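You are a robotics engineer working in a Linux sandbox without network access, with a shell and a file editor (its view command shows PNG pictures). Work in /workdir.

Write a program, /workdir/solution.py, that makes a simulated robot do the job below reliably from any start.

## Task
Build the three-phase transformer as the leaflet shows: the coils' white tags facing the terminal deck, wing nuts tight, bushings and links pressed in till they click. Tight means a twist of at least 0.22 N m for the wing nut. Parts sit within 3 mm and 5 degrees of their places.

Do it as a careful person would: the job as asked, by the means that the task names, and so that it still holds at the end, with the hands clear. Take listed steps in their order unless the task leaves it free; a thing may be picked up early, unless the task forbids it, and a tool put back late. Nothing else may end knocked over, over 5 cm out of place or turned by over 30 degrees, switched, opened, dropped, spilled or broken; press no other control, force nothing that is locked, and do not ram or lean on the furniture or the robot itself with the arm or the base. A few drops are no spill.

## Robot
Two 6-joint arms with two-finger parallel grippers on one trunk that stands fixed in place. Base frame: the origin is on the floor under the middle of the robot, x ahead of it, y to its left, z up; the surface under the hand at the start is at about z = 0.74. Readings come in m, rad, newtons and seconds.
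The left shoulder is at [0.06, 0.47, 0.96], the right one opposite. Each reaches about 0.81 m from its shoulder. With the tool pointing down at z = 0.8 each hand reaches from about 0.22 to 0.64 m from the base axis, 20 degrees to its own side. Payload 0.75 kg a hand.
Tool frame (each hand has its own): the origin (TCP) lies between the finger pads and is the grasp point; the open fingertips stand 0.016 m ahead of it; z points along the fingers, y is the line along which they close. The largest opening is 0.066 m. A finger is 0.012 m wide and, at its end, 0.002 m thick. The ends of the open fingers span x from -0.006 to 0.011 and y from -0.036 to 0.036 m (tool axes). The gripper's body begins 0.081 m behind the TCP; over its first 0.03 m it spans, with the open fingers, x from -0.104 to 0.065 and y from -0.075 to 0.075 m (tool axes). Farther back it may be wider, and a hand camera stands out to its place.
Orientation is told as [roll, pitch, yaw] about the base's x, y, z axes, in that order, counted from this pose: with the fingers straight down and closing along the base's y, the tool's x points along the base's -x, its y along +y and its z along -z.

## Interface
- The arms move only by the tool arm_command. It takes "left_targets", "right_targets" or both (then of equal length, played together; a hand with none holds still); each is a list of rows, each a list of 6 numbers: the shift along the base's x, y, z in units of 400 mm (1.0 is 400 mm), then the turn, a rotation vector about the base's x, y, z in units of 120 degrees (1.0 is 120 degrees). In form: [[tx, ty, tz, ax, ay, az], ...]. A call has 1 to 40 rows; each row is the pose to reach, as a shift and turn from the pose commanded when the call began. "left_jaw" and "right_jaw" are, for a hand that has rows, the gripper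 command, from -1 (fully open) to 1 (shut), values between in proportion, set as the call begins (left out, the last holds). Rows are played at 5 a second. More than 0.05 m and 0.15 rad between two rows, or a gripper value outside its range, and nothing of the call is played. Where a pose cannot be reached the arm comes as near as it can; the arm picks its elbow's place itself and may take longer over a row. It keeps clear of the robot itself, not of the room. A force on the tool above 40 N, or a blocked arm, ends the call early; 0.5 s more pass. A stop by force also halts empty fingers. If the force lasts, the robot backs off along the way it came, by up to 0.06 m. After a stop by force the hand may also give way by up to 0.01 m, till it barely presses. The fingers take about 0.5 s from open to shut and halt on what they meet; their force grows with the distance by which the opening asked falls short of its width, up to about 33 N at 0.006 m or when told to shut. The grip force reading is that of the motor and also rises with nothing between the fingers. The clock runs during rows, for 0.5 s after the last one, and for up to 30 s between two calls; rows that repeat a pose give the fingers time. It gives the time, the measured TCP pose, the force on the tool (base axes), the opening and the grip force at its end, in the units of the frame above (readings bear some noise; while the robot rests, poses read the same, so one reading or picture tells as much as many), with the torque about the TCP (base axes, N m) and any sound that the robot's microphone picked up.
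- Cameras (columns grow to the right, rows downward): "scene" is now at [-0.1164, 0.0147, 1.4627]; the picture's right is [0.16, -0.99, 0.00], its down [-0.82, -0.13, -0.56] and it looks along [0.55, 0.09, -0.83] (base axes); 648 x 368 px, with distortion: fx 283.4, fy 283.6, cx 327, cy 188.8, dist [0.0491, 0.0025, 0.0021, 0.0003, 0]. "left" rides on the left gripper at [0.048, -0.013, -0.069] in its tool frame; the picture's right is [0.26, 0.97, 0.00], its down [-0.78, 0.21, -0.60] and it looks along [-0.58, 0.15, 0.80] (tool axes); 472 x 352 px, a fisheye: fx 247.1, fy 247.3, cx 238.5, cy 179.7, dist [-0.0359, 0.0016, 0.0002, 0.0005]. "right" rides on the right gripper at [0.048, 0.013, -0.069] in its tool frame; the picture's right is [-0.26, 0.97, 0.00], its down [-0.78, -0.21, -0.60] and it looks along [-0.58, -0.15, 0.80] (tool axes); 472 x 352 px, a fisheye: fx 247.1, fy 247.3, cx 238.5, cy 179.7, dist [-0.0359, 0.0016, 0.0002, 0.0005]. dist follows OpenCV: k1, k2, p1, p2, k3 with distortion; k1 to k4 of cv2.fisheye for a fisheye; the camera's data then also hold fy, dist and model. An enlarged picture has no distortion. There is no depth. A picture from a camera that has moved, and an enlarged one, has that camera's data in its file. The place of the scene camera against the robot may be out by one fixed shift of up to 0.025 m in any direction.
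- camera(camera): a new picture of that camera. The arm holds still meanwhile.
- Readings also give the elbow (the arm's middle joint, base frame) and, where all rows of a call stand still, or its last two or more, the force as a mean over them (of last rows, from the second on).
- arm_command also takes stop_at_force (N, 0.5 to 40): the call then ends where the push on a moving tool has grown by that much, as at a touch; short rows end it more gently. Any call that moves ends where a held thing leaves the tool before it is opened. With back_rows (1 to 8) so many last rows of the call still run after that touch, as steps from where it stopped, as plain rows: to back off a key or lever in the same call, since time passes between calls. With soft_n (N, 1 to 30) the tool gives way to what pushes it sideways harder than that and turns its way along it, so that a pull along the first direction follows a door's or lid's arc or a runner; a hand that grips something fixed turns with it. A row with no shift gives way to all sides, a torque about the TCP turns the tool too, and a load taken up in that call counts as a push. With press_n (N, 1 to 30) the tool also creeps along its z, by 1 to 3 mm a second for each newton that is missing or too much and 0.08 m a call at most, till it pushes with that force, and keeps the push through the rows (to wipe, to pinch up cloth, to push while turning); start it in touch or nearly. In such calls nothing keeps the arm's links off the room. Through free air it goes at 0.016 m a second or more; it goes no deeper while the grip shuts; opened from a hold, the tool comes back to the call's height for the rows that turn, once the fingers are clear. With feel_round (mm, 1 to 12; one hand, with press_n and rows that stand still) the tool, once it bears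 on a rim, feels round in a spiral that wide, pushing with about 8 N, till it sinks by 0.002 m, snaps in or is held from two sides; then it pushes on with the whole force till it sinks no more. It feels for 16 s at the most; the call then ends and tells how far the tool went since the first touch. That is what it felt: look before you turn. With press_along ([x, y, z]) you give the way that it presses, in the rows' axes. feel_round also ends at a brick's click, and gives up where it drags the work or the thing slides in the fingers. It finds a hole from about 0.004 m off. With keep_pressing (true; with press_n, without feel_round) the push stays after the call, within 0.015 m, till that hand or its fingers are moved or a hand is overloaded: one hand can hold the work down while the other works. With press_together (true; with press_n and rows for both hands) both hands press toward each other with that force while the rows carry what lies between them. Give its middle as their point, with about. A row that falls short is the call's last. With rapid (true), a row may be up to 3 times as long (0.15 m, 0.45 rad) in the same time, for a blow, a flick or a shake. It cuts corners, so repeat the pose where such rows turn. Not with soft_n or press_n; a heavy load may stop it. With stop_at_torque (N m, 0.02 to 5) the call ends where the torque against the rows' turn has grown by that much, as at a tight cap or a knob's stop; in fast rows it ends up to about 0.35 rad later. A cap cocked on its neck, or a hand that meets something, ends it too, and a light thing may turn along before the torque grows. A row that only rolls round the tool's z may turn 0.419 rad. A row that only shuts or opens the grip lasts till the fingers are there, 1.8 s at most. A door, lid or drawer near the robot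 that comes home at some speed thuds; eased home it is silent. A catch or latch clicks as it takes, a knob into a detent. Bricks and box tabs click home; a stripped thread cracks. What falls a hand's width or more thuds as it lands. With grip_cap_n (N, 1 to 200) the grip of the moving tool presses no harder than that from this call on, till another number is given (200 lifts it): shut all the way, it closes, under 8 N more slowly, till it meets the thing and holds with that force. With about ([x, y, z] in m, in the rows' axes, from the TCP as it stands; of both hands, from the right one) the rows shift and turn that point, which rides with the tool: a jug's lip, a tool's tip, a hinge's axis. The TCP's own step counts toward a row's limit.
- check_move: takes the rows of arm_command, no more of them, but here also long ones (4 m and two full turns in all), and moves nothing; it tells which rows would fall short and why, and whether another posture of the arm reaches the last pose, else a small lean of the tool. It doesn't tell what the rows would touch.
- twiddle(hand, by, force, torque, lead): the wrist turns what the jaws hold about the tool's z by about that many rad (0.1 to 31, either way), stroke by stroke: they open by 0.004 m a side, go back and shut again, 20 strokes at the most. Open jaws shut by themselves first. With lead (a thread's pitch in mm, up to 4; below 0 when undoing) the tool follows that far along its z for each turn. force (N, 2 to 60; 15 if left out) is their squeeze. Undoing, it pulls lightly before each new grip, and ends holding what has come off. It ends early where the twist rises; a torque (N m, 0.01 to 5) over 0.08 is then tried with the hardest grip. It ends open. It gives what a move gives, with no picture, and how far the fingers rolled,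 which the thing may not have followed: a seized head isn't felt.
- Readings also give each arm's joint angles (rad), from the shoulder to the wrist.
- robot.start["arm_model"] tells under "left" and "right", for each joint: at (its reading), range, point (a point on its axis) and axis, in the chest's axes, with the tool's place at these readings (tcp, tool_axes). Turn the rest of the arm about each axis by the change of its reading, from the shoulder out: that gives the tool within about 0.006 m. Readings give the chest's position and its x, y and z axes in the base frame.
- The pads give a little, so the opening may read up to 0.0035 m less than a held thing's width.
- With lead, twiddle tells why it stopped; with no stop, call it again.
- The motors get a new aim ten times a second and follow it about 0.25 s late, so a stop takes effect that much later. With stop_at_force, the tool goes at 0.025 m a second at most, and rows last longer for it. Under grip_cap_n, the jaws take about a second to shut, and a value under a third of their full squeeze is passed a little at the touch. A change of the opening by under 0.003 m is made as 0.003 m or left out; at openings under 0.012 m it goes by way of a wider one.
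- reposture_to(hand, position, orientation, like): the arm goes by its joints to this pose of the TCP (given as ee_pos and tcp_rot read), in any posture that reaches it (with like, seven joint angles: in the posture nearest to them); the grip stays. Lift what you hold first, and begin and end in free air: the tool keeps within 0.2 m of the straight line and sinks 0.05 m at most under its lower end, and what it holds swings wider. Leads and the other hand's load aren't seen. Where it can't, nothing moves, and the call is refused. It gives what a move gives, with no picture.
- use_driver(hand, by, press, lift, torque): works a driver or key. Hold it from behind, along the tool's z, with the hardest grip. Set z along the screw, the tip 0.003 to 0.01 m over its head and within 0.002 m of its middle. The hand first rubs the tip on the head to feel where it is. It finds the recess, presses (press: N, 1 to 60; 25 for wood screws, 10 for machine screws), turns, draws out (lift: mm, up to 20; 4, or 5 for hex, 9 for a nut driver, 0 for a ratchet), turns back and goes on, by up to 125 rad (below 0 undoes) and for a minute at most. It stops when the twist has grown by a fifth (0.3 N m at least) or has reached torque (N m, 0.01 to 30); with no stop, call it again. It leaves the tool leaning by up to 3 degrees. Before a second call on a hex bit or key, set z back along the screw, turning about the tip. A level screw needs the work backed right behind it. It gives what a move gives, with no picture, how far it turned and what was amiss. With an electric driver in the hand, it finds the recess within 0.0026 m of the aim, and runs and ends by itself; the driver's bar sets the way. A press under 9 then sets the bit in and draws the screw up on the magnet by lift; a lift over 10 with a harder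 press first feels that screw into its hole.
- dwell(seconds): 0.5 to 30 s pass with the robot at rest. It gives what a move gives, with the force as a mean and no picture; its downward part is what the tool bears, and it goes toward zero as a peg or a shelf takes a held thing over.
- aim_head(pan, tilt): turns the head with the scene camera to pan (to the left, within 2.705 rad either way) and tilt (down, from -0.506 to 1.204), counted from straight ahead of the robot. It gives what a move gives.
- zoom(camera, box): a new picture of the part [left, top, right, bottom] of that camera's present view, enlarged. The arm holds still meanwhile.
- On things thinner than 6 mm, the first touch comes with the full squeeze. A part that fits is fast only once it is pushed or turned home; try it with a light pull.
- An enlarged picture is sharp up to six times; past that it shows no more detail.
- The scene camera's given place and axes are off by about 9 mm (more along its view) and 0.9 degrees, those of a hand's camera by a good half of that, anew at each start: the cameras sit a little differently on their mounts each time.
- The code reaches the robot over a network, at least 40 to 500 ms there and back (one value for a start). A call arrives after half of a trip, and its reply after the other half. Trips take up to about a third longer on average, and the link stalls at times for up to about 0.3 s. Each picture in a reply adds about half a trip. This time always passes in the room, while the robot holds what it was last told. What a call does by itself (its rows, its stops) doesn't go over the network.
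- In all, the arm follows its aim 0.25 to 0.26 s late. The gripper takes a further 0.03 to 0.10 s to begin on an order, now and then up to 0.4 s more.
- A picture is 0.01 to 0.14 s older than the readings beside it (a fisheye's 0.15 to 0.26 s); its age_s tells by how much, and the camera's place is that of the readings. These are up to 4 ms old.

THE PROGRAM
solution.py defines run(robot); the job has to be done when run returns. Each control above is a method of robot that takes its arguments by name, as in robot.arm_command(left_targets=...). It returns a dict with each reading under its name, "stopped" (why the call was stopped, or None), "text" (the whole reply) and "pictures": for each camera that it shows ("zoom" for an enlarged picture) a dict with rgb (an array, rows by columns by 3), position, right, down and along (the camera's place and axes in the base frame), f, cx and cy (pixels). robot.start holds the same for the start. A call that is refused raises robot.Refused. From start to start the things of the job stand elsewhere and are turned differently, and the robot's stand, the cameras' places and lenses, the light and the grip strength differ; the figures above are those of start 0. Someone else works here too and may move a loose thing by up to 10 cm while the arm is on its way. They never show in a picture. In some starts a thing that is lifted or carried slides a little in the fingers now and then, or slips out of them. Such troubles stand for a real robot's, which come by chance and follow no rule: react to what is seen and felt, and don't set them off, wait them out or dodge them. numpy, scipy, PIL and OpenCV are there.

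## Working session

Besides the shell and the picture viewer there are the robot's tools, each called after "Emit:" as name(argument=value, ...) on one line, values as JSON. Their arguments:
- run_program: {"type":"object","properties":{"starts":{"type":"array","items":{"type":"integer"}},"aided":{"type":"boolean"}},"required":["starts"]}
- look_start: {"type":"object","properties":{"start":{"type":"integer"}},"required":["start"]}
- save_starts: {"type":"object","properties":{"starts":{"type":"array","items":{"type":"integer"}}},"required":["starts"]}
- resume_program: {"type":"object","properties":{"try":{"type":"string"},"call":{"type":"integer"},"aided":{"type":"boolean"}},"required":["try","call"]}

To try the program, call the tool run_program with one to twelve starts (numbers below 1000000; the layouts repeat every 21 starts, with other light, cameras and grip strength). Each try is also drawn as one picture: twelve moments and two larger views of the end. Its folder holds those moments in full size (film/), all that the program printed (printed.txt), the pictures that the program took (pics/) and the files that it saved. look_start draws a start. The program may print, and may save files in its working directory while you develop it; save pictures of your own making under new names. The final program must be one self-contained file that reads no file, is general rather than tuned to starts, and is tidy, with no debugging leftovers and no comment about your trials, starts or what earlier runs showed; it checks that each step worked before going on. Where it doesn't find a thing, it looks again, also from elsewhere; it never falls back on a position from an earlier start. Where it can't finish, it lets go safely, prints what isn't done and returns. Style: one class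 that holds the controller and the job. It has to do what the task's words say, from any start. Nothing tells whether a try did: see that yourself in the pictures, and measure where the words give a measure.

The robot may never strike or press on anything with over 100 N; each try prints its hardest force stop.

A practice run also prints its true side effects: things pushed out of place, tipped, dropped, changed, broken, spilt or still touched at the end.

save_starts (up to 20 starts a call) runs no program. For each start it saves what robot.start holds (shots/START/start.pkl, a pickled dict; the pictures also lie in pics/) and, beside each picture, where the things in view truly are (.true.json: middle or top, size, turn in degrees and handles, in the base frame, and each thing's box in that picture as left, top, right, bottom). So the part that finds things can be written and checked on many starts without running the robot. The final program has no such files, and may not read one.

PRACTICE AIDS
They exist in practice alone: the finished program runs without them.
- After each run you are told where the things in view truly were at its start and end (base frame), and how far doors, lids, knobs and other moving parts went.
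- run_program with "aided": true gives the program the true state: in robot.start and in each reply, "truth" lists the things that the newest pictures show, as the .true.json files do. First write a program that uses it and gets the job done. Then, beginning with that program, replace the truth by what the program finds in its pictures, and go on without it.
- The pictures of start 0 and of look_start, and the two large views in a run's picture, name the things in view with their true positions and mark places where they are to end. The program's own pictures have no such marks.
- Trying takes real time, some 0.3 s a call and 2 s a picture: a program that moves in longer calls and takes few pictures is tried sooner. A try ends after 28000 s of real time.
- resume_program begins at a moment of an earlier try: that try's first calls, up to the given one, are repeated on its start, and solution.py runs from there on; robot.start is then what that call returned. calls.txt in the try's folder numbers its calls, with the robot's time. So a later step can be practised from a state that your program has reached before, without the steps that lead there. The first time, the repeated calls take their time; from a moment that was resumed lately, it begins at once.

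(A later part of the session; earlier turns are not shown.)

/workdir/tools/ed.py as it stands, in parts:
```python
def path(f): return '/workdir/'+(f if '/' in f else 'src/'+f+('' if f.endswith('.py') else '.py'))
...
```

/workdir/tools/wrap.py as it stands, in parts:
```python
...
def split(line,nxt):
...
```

Emit:
run_program(starts=[194,195,196,197,198,199,200,201])

```text
start 194: the program ran to its end; ended at 2038 s after 1107 calls; force stops 1, the hardest at 40 N; side effects: none; picture: runs/052_start194/film.png
truly, at the start (base frame, m): end ring middle [0.299, 0.331, 0.745], turned 130.0 degrees; inner coil middle [0.422, 0.01, 0.772], turned 5.0 degrees; yellow outer coil middle [0.71, 0.253, 0.768], turned 18.0 degrees; end ring middle [0.587, 0.267, 0.745], turned -119.0 degrees; inner coil middle [0.576, 0.16, 0.772], turned 54.0 degrees; green outer coil middle [0.462, 0.163, 0.768], turned -140.0 degrees; end ring middle [0.524, 0.457, 0.745], turned -20.0 degrees; inner coil middle [0.693, 0.356, 0.772], turned -63.0 degrees; red outer coil middle [0.354, -0.015, 0.768], turned 84.0 degrees; top yoke middle [0.281, -0.473, 0.75], turned 46.0 degrees; plug-in bushing middle [0.427, -0.09, 0.753], turned 56.0 degrees; plug-in bushing middle [0.412, -0.21, 0.753], turned -149.0 degrees; plug-in bushing middle [0.325, -0.125, 0.753], turned 119.0 degrees; wing nut middle [0.539, -0.415, 0.748], turned -152.0 degrees; star link middle [0.607, -0.278, 0.747], turned -109.0 degrees; wing nut middle [0.509, -0.209, 0.748], turned -34.0 degrees
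truly, at the end (base frame, m): end ring middle [0.569, -0.098, 0.779], turned 147.0 degrees; inner coil middle [0.57, -0.031, 0.817], turned 10.0 degrees; yellow outer coil middle [0.572, 0.037, 0.813], turned -91.0 degrees; end ring middle [0.57, 0.038, 0.779], turned -88.0 degrees; inner coil middle [0.571, 0.038, 0.817], turned 76.0 degrees; green outer coil middle [0.571, -0.032, 0.813], turned -92.0 degrees; end ring middle [0.569, -0.03, 0.779], turned 166.0 degrees; inner coil middle [0.57, -0.098, 0.817], turned -56.0 degrees; red outer coil middle [0.569, -0.097, 0.813], turned -87.0 degrees; top yoke middle [0.57, -0.03, 0.862], turned -90.0 degrees; plug-in bushing middle [0.506, -0.098, 0.789], turned 174.0 degrees; plug-in bushing middle [0.506, 0.038, 0.789], turned -164.0 degrees; plug-in bushing middle [0.506, -0.03, 0.789], turned 175.0 degrees; wing nut middle [0.57, 0.038, 0.884], turned 104.0 degrees; star link middle [0.472, 0.004, 0.78], turned 91.0 degrees; wing nut middle [0.57, -0.098, 0.884], turned 169.0 degrees
yellow: the part does not sit right
The transformer is built.

start 195: the program ran to its end; ended at 2214 s after 1311 calls; force stops 0; side effects: none; picture: runs/052_start195/film.png
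truly, at the start (base frame, m): end ring middle [0.486, 0.285, 0.745], turned -78.0 degrees; inner coil middle [0.446, 0.203, 0.772], turned -80.0 degrees; yellow outer coil middle [0.58, 0.331, 0.768], turned 9.0 degrees; end ring middle [0.351, 0.214, 0.745], turned -120.0 degrees; inner coil middle [0.686, 0.483, 0.772], turned -142.0 degrees; green outer coil middle [0.769, 0.315, 0.768], turned -158.0 degrees; end ring middle [0.223, 0.289, 0.745], turned -96.0 degrees; inner coil middle [0.473, 0.432, 0.772], turned 119.0 degrees; red outer coil middle [0.368, -0.024, 0.768], turned 92.0 degrees; top yoke middle [0.644, -0.144, 0.75], turned 95.0 degrees; plug-in bushing middle [0.615, 0.179, 0.753], turned 176.0 degrees; plug-in bushing middle [0.511, -0.241, 0.753], turned -117.0 degrees; plug-in bushing middle [0.501, -0.156, 0.753], turned 104.0 degrees; wing nut middle [0.369, 0.056, 0.748], turned 142.0 degrees; star link middle [0.364, -0.237, 0.747], turned -14.0 degrees; wing nut middle [0.669, -0.27, 0.748], turned -26.0 degrees
truly, at the end (base frame, m): end ring middle [0.571, 0.088, 0.779], turned -79.0 degrees; inner coil middle [0.569, 0.088, 0.817], turned 35.0 degrees; yellow outer coil middle [0.569, 0.089, 0.813], turned -89.0 degrees; end ring middle [0.57, 0.02, 0.779], turned 165.0 degrees; inner coil middle [0.57, -0.049, 0.817], turned -142.0 degrees; green outer coil middle [0.571, 0.02, 0.813], turned -89.0 degrees; end ring middle [0.57, -0.048, 0.779], turned -66.0 degrees; inner coil middle [0.571, 0.02, 0.817], turned -123.0 degrees; red outer coil middle [0.57, -0.049, 0.813], turned -90.0 degrees; top yoke middle [0.57, 0.02, 0.862], turned 90.0 degrees; plug-in bushing middle [0.506, -0.048, 0.789], turned 167.0 degrees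; plug-in bushing middle [0.506, 0.02, 0.789], turned -171.0 degrees; plug-in bushing middle [0.506, 0.088, 0.789], turned -179.0 degrees; wing nut middle [0.57, 0.088, 0.884], turned 23.0 degrees; star link middle [0.472, 0.054, 0.78], turned 91.0 degrees; wing nut middle [0.57, -0.048, 0.884], turned 149.0 degrees
The transformer is built.

start 196: the program ran to its end; ended at 1941 s after 1159 calls; force stops 2, the hardest at 46 N; side effects: none; picture: runs/052_start196/film.png
truly, at the start (base frame, m): end ring middle [0.376, -0.064, 0.745], turned 6.0 degrees; inner coil middle [0.602, 0.239, 0.772], turned -8.0 degrees; yellow outer coil middle [0.446, 0.156, 0.768], turned -38.0 degrees; end ring middle [0.497, 0.277, 0.745], turned -51.0 degrees; inner coil middle [0.522, 0.174, 0.772], turned -4.0 degrees; green outer coil middle [0.614, 0.394, 0.768], turned 24.0 degrees; end ring middle [0.32, 0.355, 0.745], turned -88.0 degrees; inner coil middle [0.354, 0.186, 0.772], turned -96.0 degrees; red outer coil middle [0.601, 0.126, 0.768], turned 52.0 degrees; top yoke middle [0.688, -0.394, 0.75], turned 70.0 degrees; plug-in bushing middle [0.604, -0.263, 0.753], turned 3.0 degrees; plug-in bushing middle [0.461, -0.258, 0.753], turned 47.0 degrees; plug-in bushing middle [0.296, -0.334, 0.753], turned -147.0 degrees; wing nut middle [0.334, 0.043, 0.748], turned -21.0 degrees; star link middle [0.549, -0.474, 0.747], turned -116.0 degrees; wing nut middle [0.398, -0.22, 0.748], turned -106.0 degrees
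truly, at the end (base frame, m): end ring middle [0.57, -0.081, 0.779], turned 34.0 degrees; inner coil middle [0.57, -0.149, 0.817], turned 102.0 degrees; yellow outer coil middle [0.57, -0.011, 0.813], turned -89.0 degrees; end ring middle [0.57, -0.013, 0.779], turned -64.0 degrees; inner coil middle [0.57, -0.012, 0.817], turned -99.0 degrees; green outer coil middle [0.569, -0.081, 0.813], turned -89.0 degrees; end ring middle [0.571, -0.148, 0.779], turned -88.0 degrees; inner coil middle [0.57, -0.081, 0.817], turned 134.0 degrees; red outer coil middle [0.569, -0.15, 0.813], turned -91.0 degrees; top yoke middle [0.57, -0.081, 0.862], turned 90.0 degrees; plug-in bushing middle [0.506, -0.148, 0.789], turned 167.0 degrees; plug-in bushing middle [0.506, -0.012, 0.789], turned -146.0 degrees; plug-in bushing middle [0.506, -0.08, 0.789], turned 151.0 degrees; wing nut middle [0.57, -0.012, 0.884], turned 19.0 degrees; star link middle [0.472, -0.114, 0.78], turned 92.0 degrees; wing nut middle [0.57, -0.148, 0.884], turned 178.0 degrees
bushing: the part slipped out of the fingers
The transformer is built.

start 197: the program ran to its end; ended at 2482 s after 1235 calls; force stops 0; side effects: none; picture: runs/052_start197/film.png
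truly, at the start (base frame, m): end ring middle [0.531, 0.27, 0.745], turned -25.0 degrees; inner coil middle [0.602, 0.36, 0.772], turned -166.0 degrees; yellow outer coil middle [0.393, 0.134, 0.768], turned 34.0 degrees; end ring middle [0.634, 0.166, 0.745], turned -54.0 degrees; inner coil middle [0.342, 0.288, 0.772], turned 168.0 degrees; green outer coil middle [0.74, 0.407, 0.768], turned -174.0 degrees; end ring middle [0.284, 0.378, 0.745], turned 90.0 degrees; inner coil middle [0.384, 0.217, 0.772], turned 30.0 degrees; red outer coil middle [0.637, 0.274, 0.768], turned -115.0 degrees; top yoke middle [0.731, -0.291, 0.75], turned 123.0 degrees; plug-in bushing middle [0.598, -0.333, 0.753], turned 25.0 degrees; plug-in bushing middle [0.382, -0.004, 0.753], turned -149.0 degrees; plug-in bushing middle [0.612, -0.403, 0.753], turned -141.0 degrees; wing nut middle [0.512, -0.159, 0.748], turned -91.0 degrees; star link middle [0.629, -0.056, 0.747], turned 73.0 degrees; wing nut middle [0.455, -0.231, 0.748], turned 122.0 degrees
truly, at the end (base frame, m): end ring middle [0.57, 0.019, 0.779], turned -102.0 degrees; inner coil middle [0.57, -0.047, 0.817], turned -102.0 degrees; yellow outer coil middle [0.57, 0.087, 0.813], turned -90.0 degrees; end ring middle [0.57, -0.048, 0.779], turned 127.0 degrees; inner coil middle [0.571, 0.019, 0.817], turned 16.0 degrees; green outer coil middle [0.571, 0.019, 0.813], turned -91.0 degrees; end ring middle [0.57, 0.088, 0.779], turned 134.0 degrees; inner coil middle [0.57, 0.087, 0.817], turned -102.0 degrees; red outer coil middle [0.569, -0.046, 0.813], turned -91.0 degrees; top yoke middle [0.57, 0.019, 0.862], turned 90.0 degrees; plug-in bushing middle [0.506, 0.088, 0.789], turned -142.0 degrees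; plug-in bushing middle [0.506, 0.02, 0.789], turned -168.0 degrees; plug-in bushing middle [0.506, -0.048, 0.789], turned -180.0 degrees; wing nut middle [0.57, -0.048, 0.884], turned 98.0 degrees; star link middle [0.472, -0.014, 0.78], turned 89.0 degrees; wing nut middle [0.57, 0.088, 0.884], turned 107.0 degrees
The transformer is built.

start 198: the program ran to its end; ended at 1925 s after 1124 calls; force stops 0; side effects: none; picture: runs/052_start198/film.png
truly, at the start (base frame, m): end ring middle [0.477, 0.222, 0.745], turned 46.0 degrees; inner coil middle [0.484, -0.151, 0.772], turned 170.0 degrees; yellow outer coil middle [0.641, 0.289, 0.768], turned -57.0 degrees; end ring middle [0.367, 0.252, 0.745], turned 74.0 degrees; inner coil middle [0.593, 0.474, 0.772], turned -163.0 degrees; green outer coil middle [0.674, 0.448, 0.768], turned 47.0 degrees; end ring middle [0.357, 0.361, 0.745], turned 17.0 degrees; inner coil middle [0.388, 0.169, 0.772], turned -79.0 degrees; red outer coil middle [0.526, 0.324, 0.768], turned -120.0 degrees; top yoke middle [0.692, -0.338, 0.75], turned -1.0 degrees; plug-in bushing middle [0.368, -0.014, 0.753], turned -174.0 degrees; plug-in bushing middle [0.55, -0.386, 0.753], turned 3.0 degrees; plug-in bushing middle [0.681, -0.28, 0.753], turned -87.0 degrees; wing nut middle [0.375, 0.099, 0.748], turned 72.0 degrees; star link middle [0.31, -0.379, 0.747], turned 167.0 degrees; wing nut middle [0.511, -0.232, 0.748], turned 174.0 degrees
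truly, at the end (base frame, m): end ring middle [0.569, -0.048, 0.779], turned -43.0 degrees; inner coil middle [0.57, -0.049, 0.817], turned 66.0 degrees; yellow outer coil middle [0.57, 0.088, 0.813], turned -89.0 degrees; end ring middle [0.57, 0.02, 0.779], turned -150.0 degrees; inner coil middle [0.57, 0.088, 0.817], turned 72.0 degrees; green outer coil middle [0.571, 0.018, 0.813], turned -87.0 degrees; end ring middle [0.571, 0.087, 0.779], turned 77.0 degrees; inner coil middle [0.57, 0.019, 0.817], turned 59.0 degrees; red outer coil middle [0.571, -0.049, 0.813], turned -87.0 degrees; top yoke middle [0.57, 0.02, 0.862], turned -89.0 degrees; plug-in bushing middle [0.506, 0.02, 0.789], turned -167.0 degrees; plug-in bushing middle [0.506, 0.088, 0.789], turned -162.0 degrees; plug-in bushing middle [0.506, -0.048, 0.789], turned 119.0 degrees; wing nut middle [0.57, 0.088, 0.884], turned 17.0 degrees; star link middle [0.472, -0.014, 0.78], turned 91.0 degrees; wing nut middle [0.57, -0.048, 0.884], turned 97.0 degrees
inner: the part slipped out of the fingers
bushing: the grip is not sound
The transformer is built.

start 199: the program ran to its end; ended at 2273 s after 1351 calls; force stops 0; side effects: none; picture: runs/052_start199/film.png
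truly, at the start (base frame, m): end ring middle [0.333, 0.005, 0.745], turned -159.0 degrees; inner coil middle [0.437, 0.356, 0.772], turned 116.0 degrees; yellow outer coil middle [0.504, 0.224, 0.768], turned 5.0 degrees; end ring middle [0.31, 0.109, 0.745], turned 101.0 degrees; inner coil middle [0.578, 0.242, 0.772], turned -100.0 degrees; green outer coil middle [0.659, 0.268, 0.768], turned 115.0 degrees; end ring middle [0.588, 0.11, 0.745], turned -167.0 degrees; inner coil middle [0.574, 0.321, 0.772], turned -41.0 degrees; red outer coil middle [0.313, 0.304, 0.768], turned 111.0 degrees; top yoke middle [0.626, -0.291, 0.75], turned -111.0 degrees; plug-in bushing middle [0.36, -0.144, 0.753], turned -49.0 degrees; plug-in bushing middle [0.461, -0.272, 0.753], turned 99.0 degrees; plug-in bushing middle [0.738, -0.348, 0.753], turned 110.0 degrees; wing nut middle [0.523, -0.419, 0.748], turned -26.0 degrees; star link middle [0.531, -0.255, 0.747], turned -68.0 degrees; wing nut middle [0.378, -0.075, 0.748], turned -11.0 degrees
truly, at the end (base frame, m): end ring middle [0.57, -0.08, 0.779], turned -144.0 degrees; inner coil middle [0.569, -0.012, 0.817], turned -156.0 degrees; yellow outer coil middle [0.569, -0.012, 0.813], turned -89.0 degrees; end ring middle [0.57, -0.012, 0.779], turned -49.0 degrees; inner coil middle [0.569, -0.148, 0.817], turned -146.0 degrees; green outer coil middle [0.569, -0.08, 0.813], turned -91.0 degrees; end ring middle [0.571, -0.148, 0.779], turned -62.0 degrees; inner coil middle [0.569, -0.08, 0.817], turned 151.0 degrees; red outer coil middle [0.568, -0.148, 0.813], turned -91.0 degrees; top yoke middle [0.57, -0.08, 0.862], turned -90.0 degrees; plug-in bushing middle [0.506, -0.08, 0.789], turned 135.0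 degrees; plug-in bushing middle [0.506, -0.012, 0.789], turned -164.0 degrees; plug-in bushing middle [0.506, -0.148, 0.789], turned 141.0 degrees; wing nut middle [0.57, -0.012, 0.884], turned 100.0 degrees; star link middle [0.472, -0.046, 0.78], turned 89.0 degrees; wing nut middle [0.57, -0.148, 0.884], turned 178.0 degrees
The transformer is built.

start 200: the program ran to its end; ended at 2374 s after 974 calls; force stops 0; side effects: none; picture: runs/052_start200/film.png
truly, at the start (base frame, m): end ring middle [0.54, 0.207, 0.745], turned -93.0 degrees; inner coil middle [0.351, 0.1, 0.772], turned 173.0 degrees; yellow outer coil middle [0.632, 0.209, 0.768], turned -176.0 degrees; end ring middle [0.702, 0.351, 0.745], turned -131.0 degrees; inner coil middle [0.341, -0.014, 0.772], turned -80.0 degrees; green outer coil middle [0.589, 0.409, 0.768], turned 89.0 degrees; end ring middle [0.273, 0.185, 0.745], turned -171.0 degrees; inner coil middle [0.418, 0.49, 0.772], turned 98.0 degrees; red outer coil middle [0.465, 0.336, 0.768], turned -51.0 degrees; top yoke middle [0.314, -0.293, 0.75], turned -97.0 degrees; plug-in bushing middle [0.55, -0.239, 0.753], turned 126.0 degrees; plug-in bushing middle [0.48, -0.177, 0.753], turned 80.0 degrees; plug-in bushing middle [0.49, -0.436, 0.753], turned 176.0 degrees; wing nut middle [0.621, 0.037, 0.748], turned 56.0 degrees; star link middle [0.419, 0.049, 0.747], turned 114.0 degrees; wing nut middle [0.388, -0.262, 0.748], turned -93.0 degrees
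truly, at the end (base frame, m): end ring middle [0.57, 0.02, 0.779], turned -3.0 degrees; inner coil middle [0.57, 0.088, 0.817], turned 34.0 degrees; yellow outer coil middle [0.571, 0.088, 0.813], turned -89.0 degrees; end ring middle [0.569, 0.088, 0.779], turned 169.0 degrees; inner coil middle [0.571, -0.048, 0.817], turned 170.0 degrees; green outer coil middle [0.568, 0.02, 0.813], turned -92.0 degrees; end ring middle [0.569, -0.048, 0.779], turned -170.0 degrees; inner coil middle [0.569, 0.02, 0.817], turned -101.0 degrees; red outer coil middle [0.571, -0.048, 0.813], turned -89.0 degrees; top yoke middle [0.569, 0.02, 0.862], turned 90.0 degrees; plug-in bushing middle [0.32, -0.001, 0.753], turned 59.0 degrees; plug-in bushing middle [0.361, 0.174, 0.753], turned -45.0 degrees; plug-in bushing middle [0.527, 0.513, 0.753], turned -2.0 degrees; wing nut middle [0.621, 0.037, 0.748], turned 56.0 degrees; star link middle [0.419, 0.049, 0.747], turned 114.0 degrees; wing nut middle [0.57, 0.088, 0.884], turned 111.0 degrees
nut: no part is within reach
nut: the part is not where it was thought to be
nut: the part is not where it was thought to be
nut: no part is within reach
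nut: no part is within reach
nut: no part is within reach
nut: no part is within reach
nut: no part is within reach
nut: no part is within reach
nut: no part is within reach
Stopped: a nut could not be fitted
Not done: nut, bushing, bushing, bushing, link, link

start 201: the program ran to its end; ended at 1994 s after 1154 calls; force stops 3, the hardest at 48 N; side effects: none; picture: runs/052_start201/film.png
truly, at the start (base frame, m): end ring middle [0.321, 0.141, 0.745], turned -18.0 degrees; inner coil middle [0.469, 0.218, 0.772], turned 12.0 degrees; yellow outer coil middle [0.554, 0.287, 0.768], turned -21.0 degrees; end ring middle [0.567, 0.168, 0.745], turned -120.0 degrees; inner coil middle [0.363, 0.045, 0.772], turned -56.0 degrees; green outer coil middle [0.493, 0.467, 0.768], turned -20.0 degrees; end ring middle [0.687, 0.305, 0.745], turned 55.0 degrees; inner coil middle [0.316, 0.24, 0.772], turned 33.0 degrees; red outer coil middle [0.617, 0.495, 0.768], turned 159.0 degrees; top yoke middle [0.618, -0.325, 0.75], turned -30.0 degrees; plug-in bushing middle [0.337, -0.326, 0.753], turned 32.0 degrees; plug-in bushing middle [0.618, -0.18, 0.753], turned -175.0 degrees; plug-in bushing middle [0.364, -0.477, 0.753], turned -62.0 degrees; wing nut middle [0.466, -0.353, 0.748], turned -119.0 degrees; star link middle [0.43, -0.205, 0.751], turned -171.0 degrees; wing nut middle [0.368, -0.151, 0.748], turned 73.0 degrees
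truly, at the end (base frame, m): end ring middle [0.57, 0.02, 0.779], turned 168.0 degrees; inner coil middle [0.57, 0.088, 0.817], turned 118.0 degrees; yellow outer coil middle [0.571, 0.088, 0.813], turned -91.0 degrees; end ring middle [0.57, -0.047, 0.779], turned -179.0 degrees; inner coil middle [0.57, -0.048, 0.817], turned -39.0 degrees; green outer coil middle [0.57, 0.021, 0.813], turned -90.0 degrees; end ring middle [0.57, 0.088, 0.779], turned 25.0 degrees; inner coil middle [0.57, 0.021, 0.817], turned -118.0 degrees; red outer coil middle [0.57, -0.049, 0.813], turned -91.0 degrees; top yoke middle [0.57, 0.02, 0.862], turned 91.0 degrees; plug-in bushing middle [0.506, 0.088, 0.789], turned -136.0 degrees; plug-in bushing middle [0.506, -0.048, 0.789], turned 168.0 degrees; plug-in bushing middle [0.506, 0.02, 0.789], turned 164.0 degrees; wing nut middle [0.57, -0.048, 0.884], turned 97.0 degrees; star link middle [0.472, 0.054, 0.78], turned 90.0 degrees; wing nut middle [0.57, 0.088, 0.884], turned 115.0 degrees
The transformer is built.
```

```bash
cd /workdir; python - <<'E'
import glob,cv2,numpy as np,os
T=[]
for k in (192,193,194,195,196,197,198,199,201):
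    d=glob.glob(f'runs/05[12]_start{k}')[0]
    P=sorted(glob.glob(d+'/pics/*_zoom.png'),key=lambda f:int(os.path.basename(f).split('_')[0]))
    for f in P[-2:]:
        im=cv2.resize(cv2.imread(f),(320,182),interpolation=cv2.INTER_AREA); cv2.putText(im,str(k),(5,20),0,0.7,(0,255,255),2); T.append(im)
T+= [T[0]*0]*2
cv2.imwrite('v/links_end.png',np.vstack([np.hstack(T[i:i+4]) for i in range(0,20,4)]))
T=[]
for k in (192,193,194,195,196,197,198,199,201):
    d=glob.glob(f'runs/05[12]_start{k}')[0]
    P=sorted(glob.glob(d+'/pics/*_zoom.png'),key=lambda f:int(os.path.basename(f).split('_')[0]))
    im=cv2.resize(cv2.imread(P[-8]),(426,242),interpolation=cv2.INTER_AREA); cv2.putText(im,str(k),(5,20),0,0.7,(0,0,255),2); T.append(im)
cv2.imwrite('v/coils_end.png',np.vstack([np.hstack(T[i:i+3]) for i in range(0,9,3)]))
E
```

```text
(no output)
```

View /workdir/v/links_end.png

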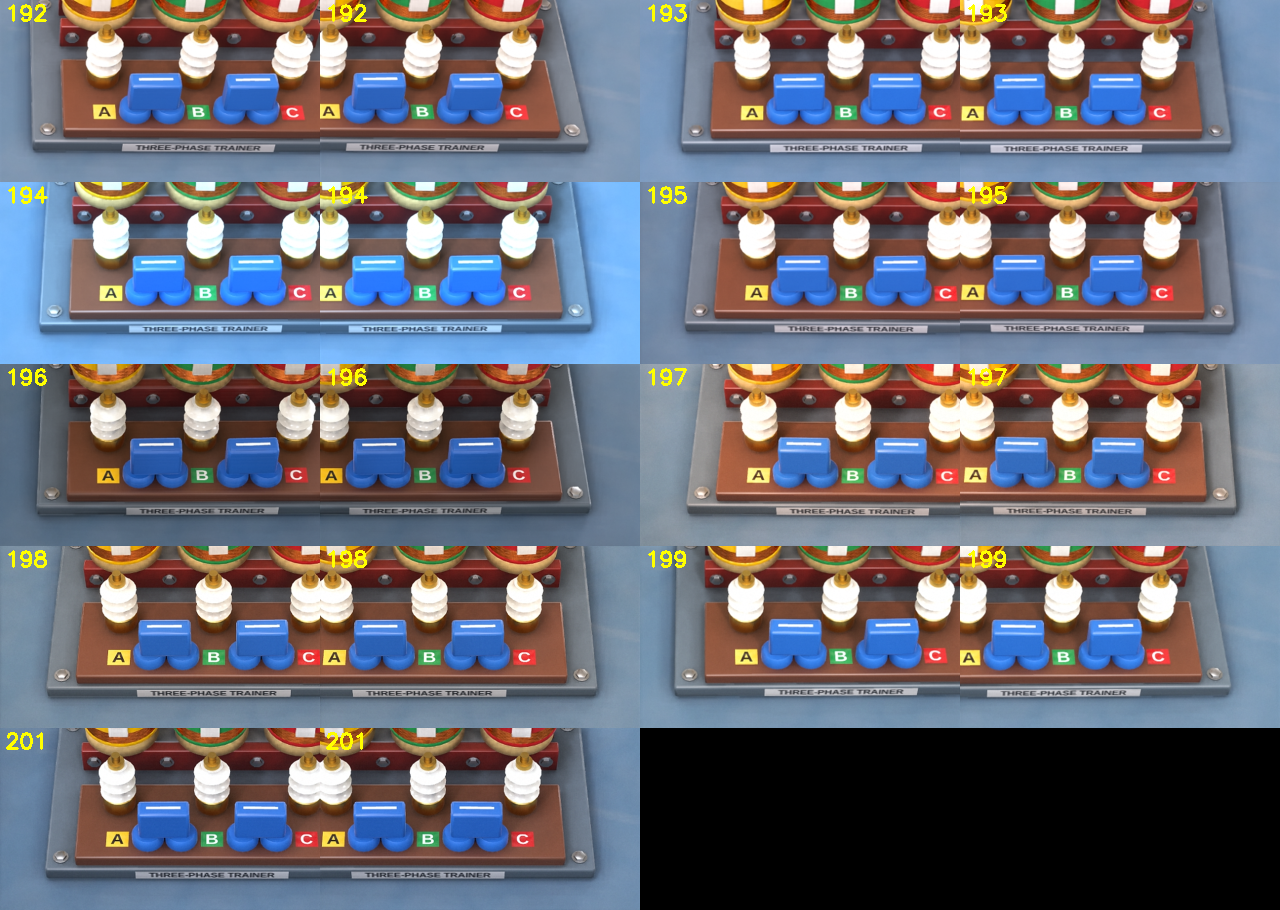

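View /workdir/v/coils_end.png

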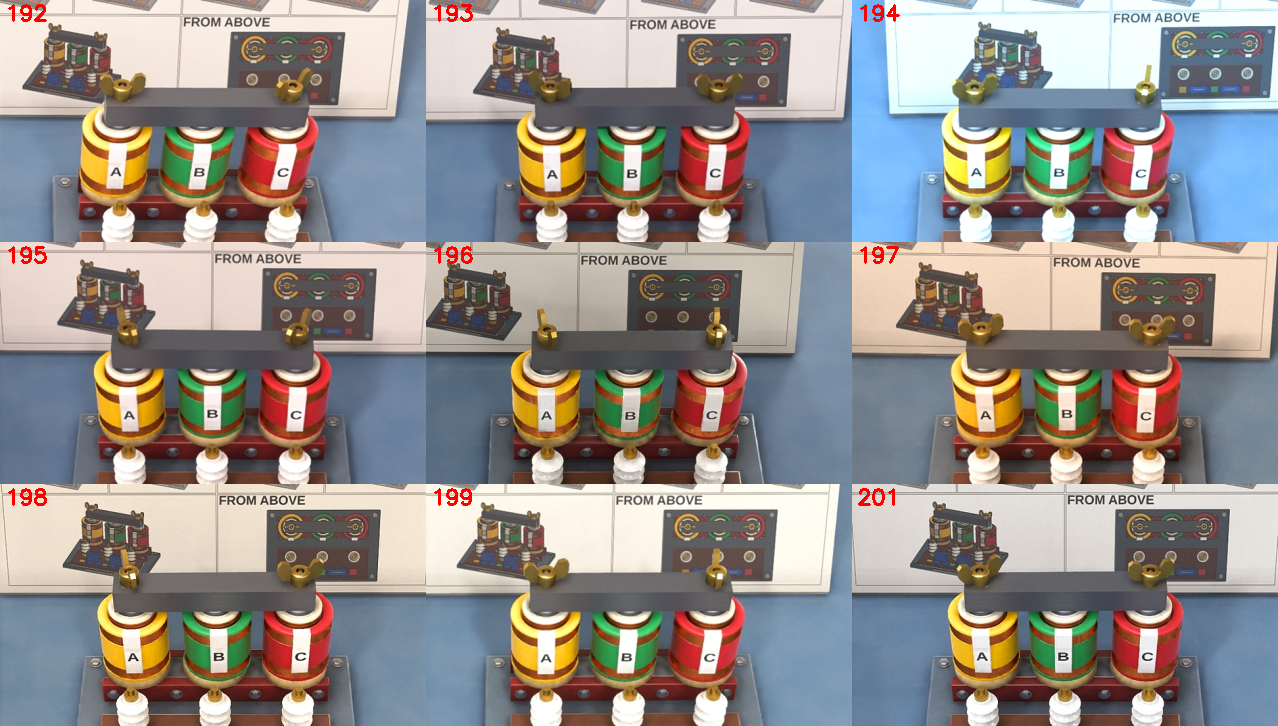

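View /workdir/runs/052_start200/film.png

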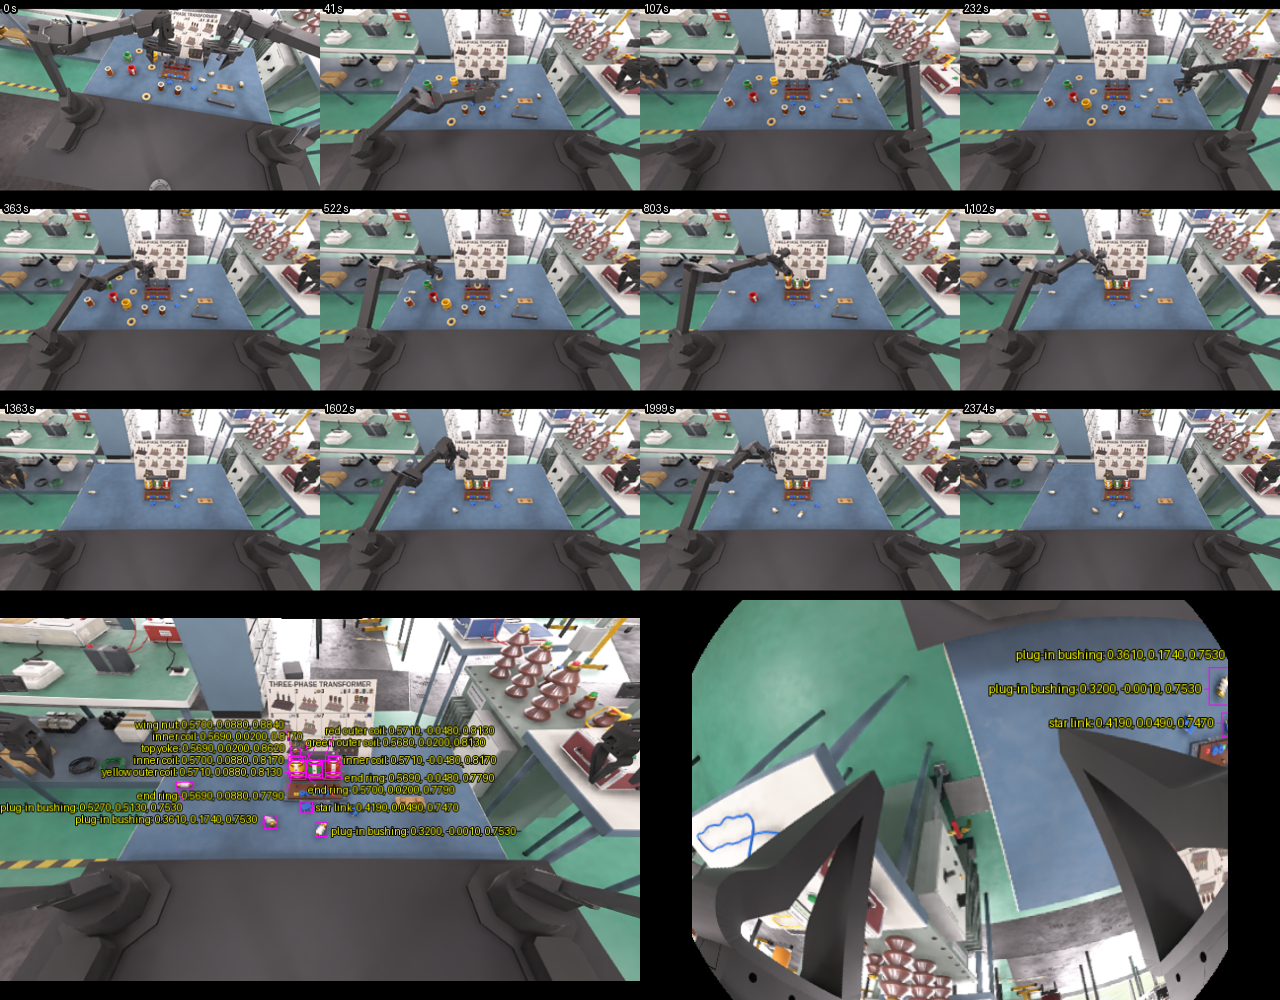

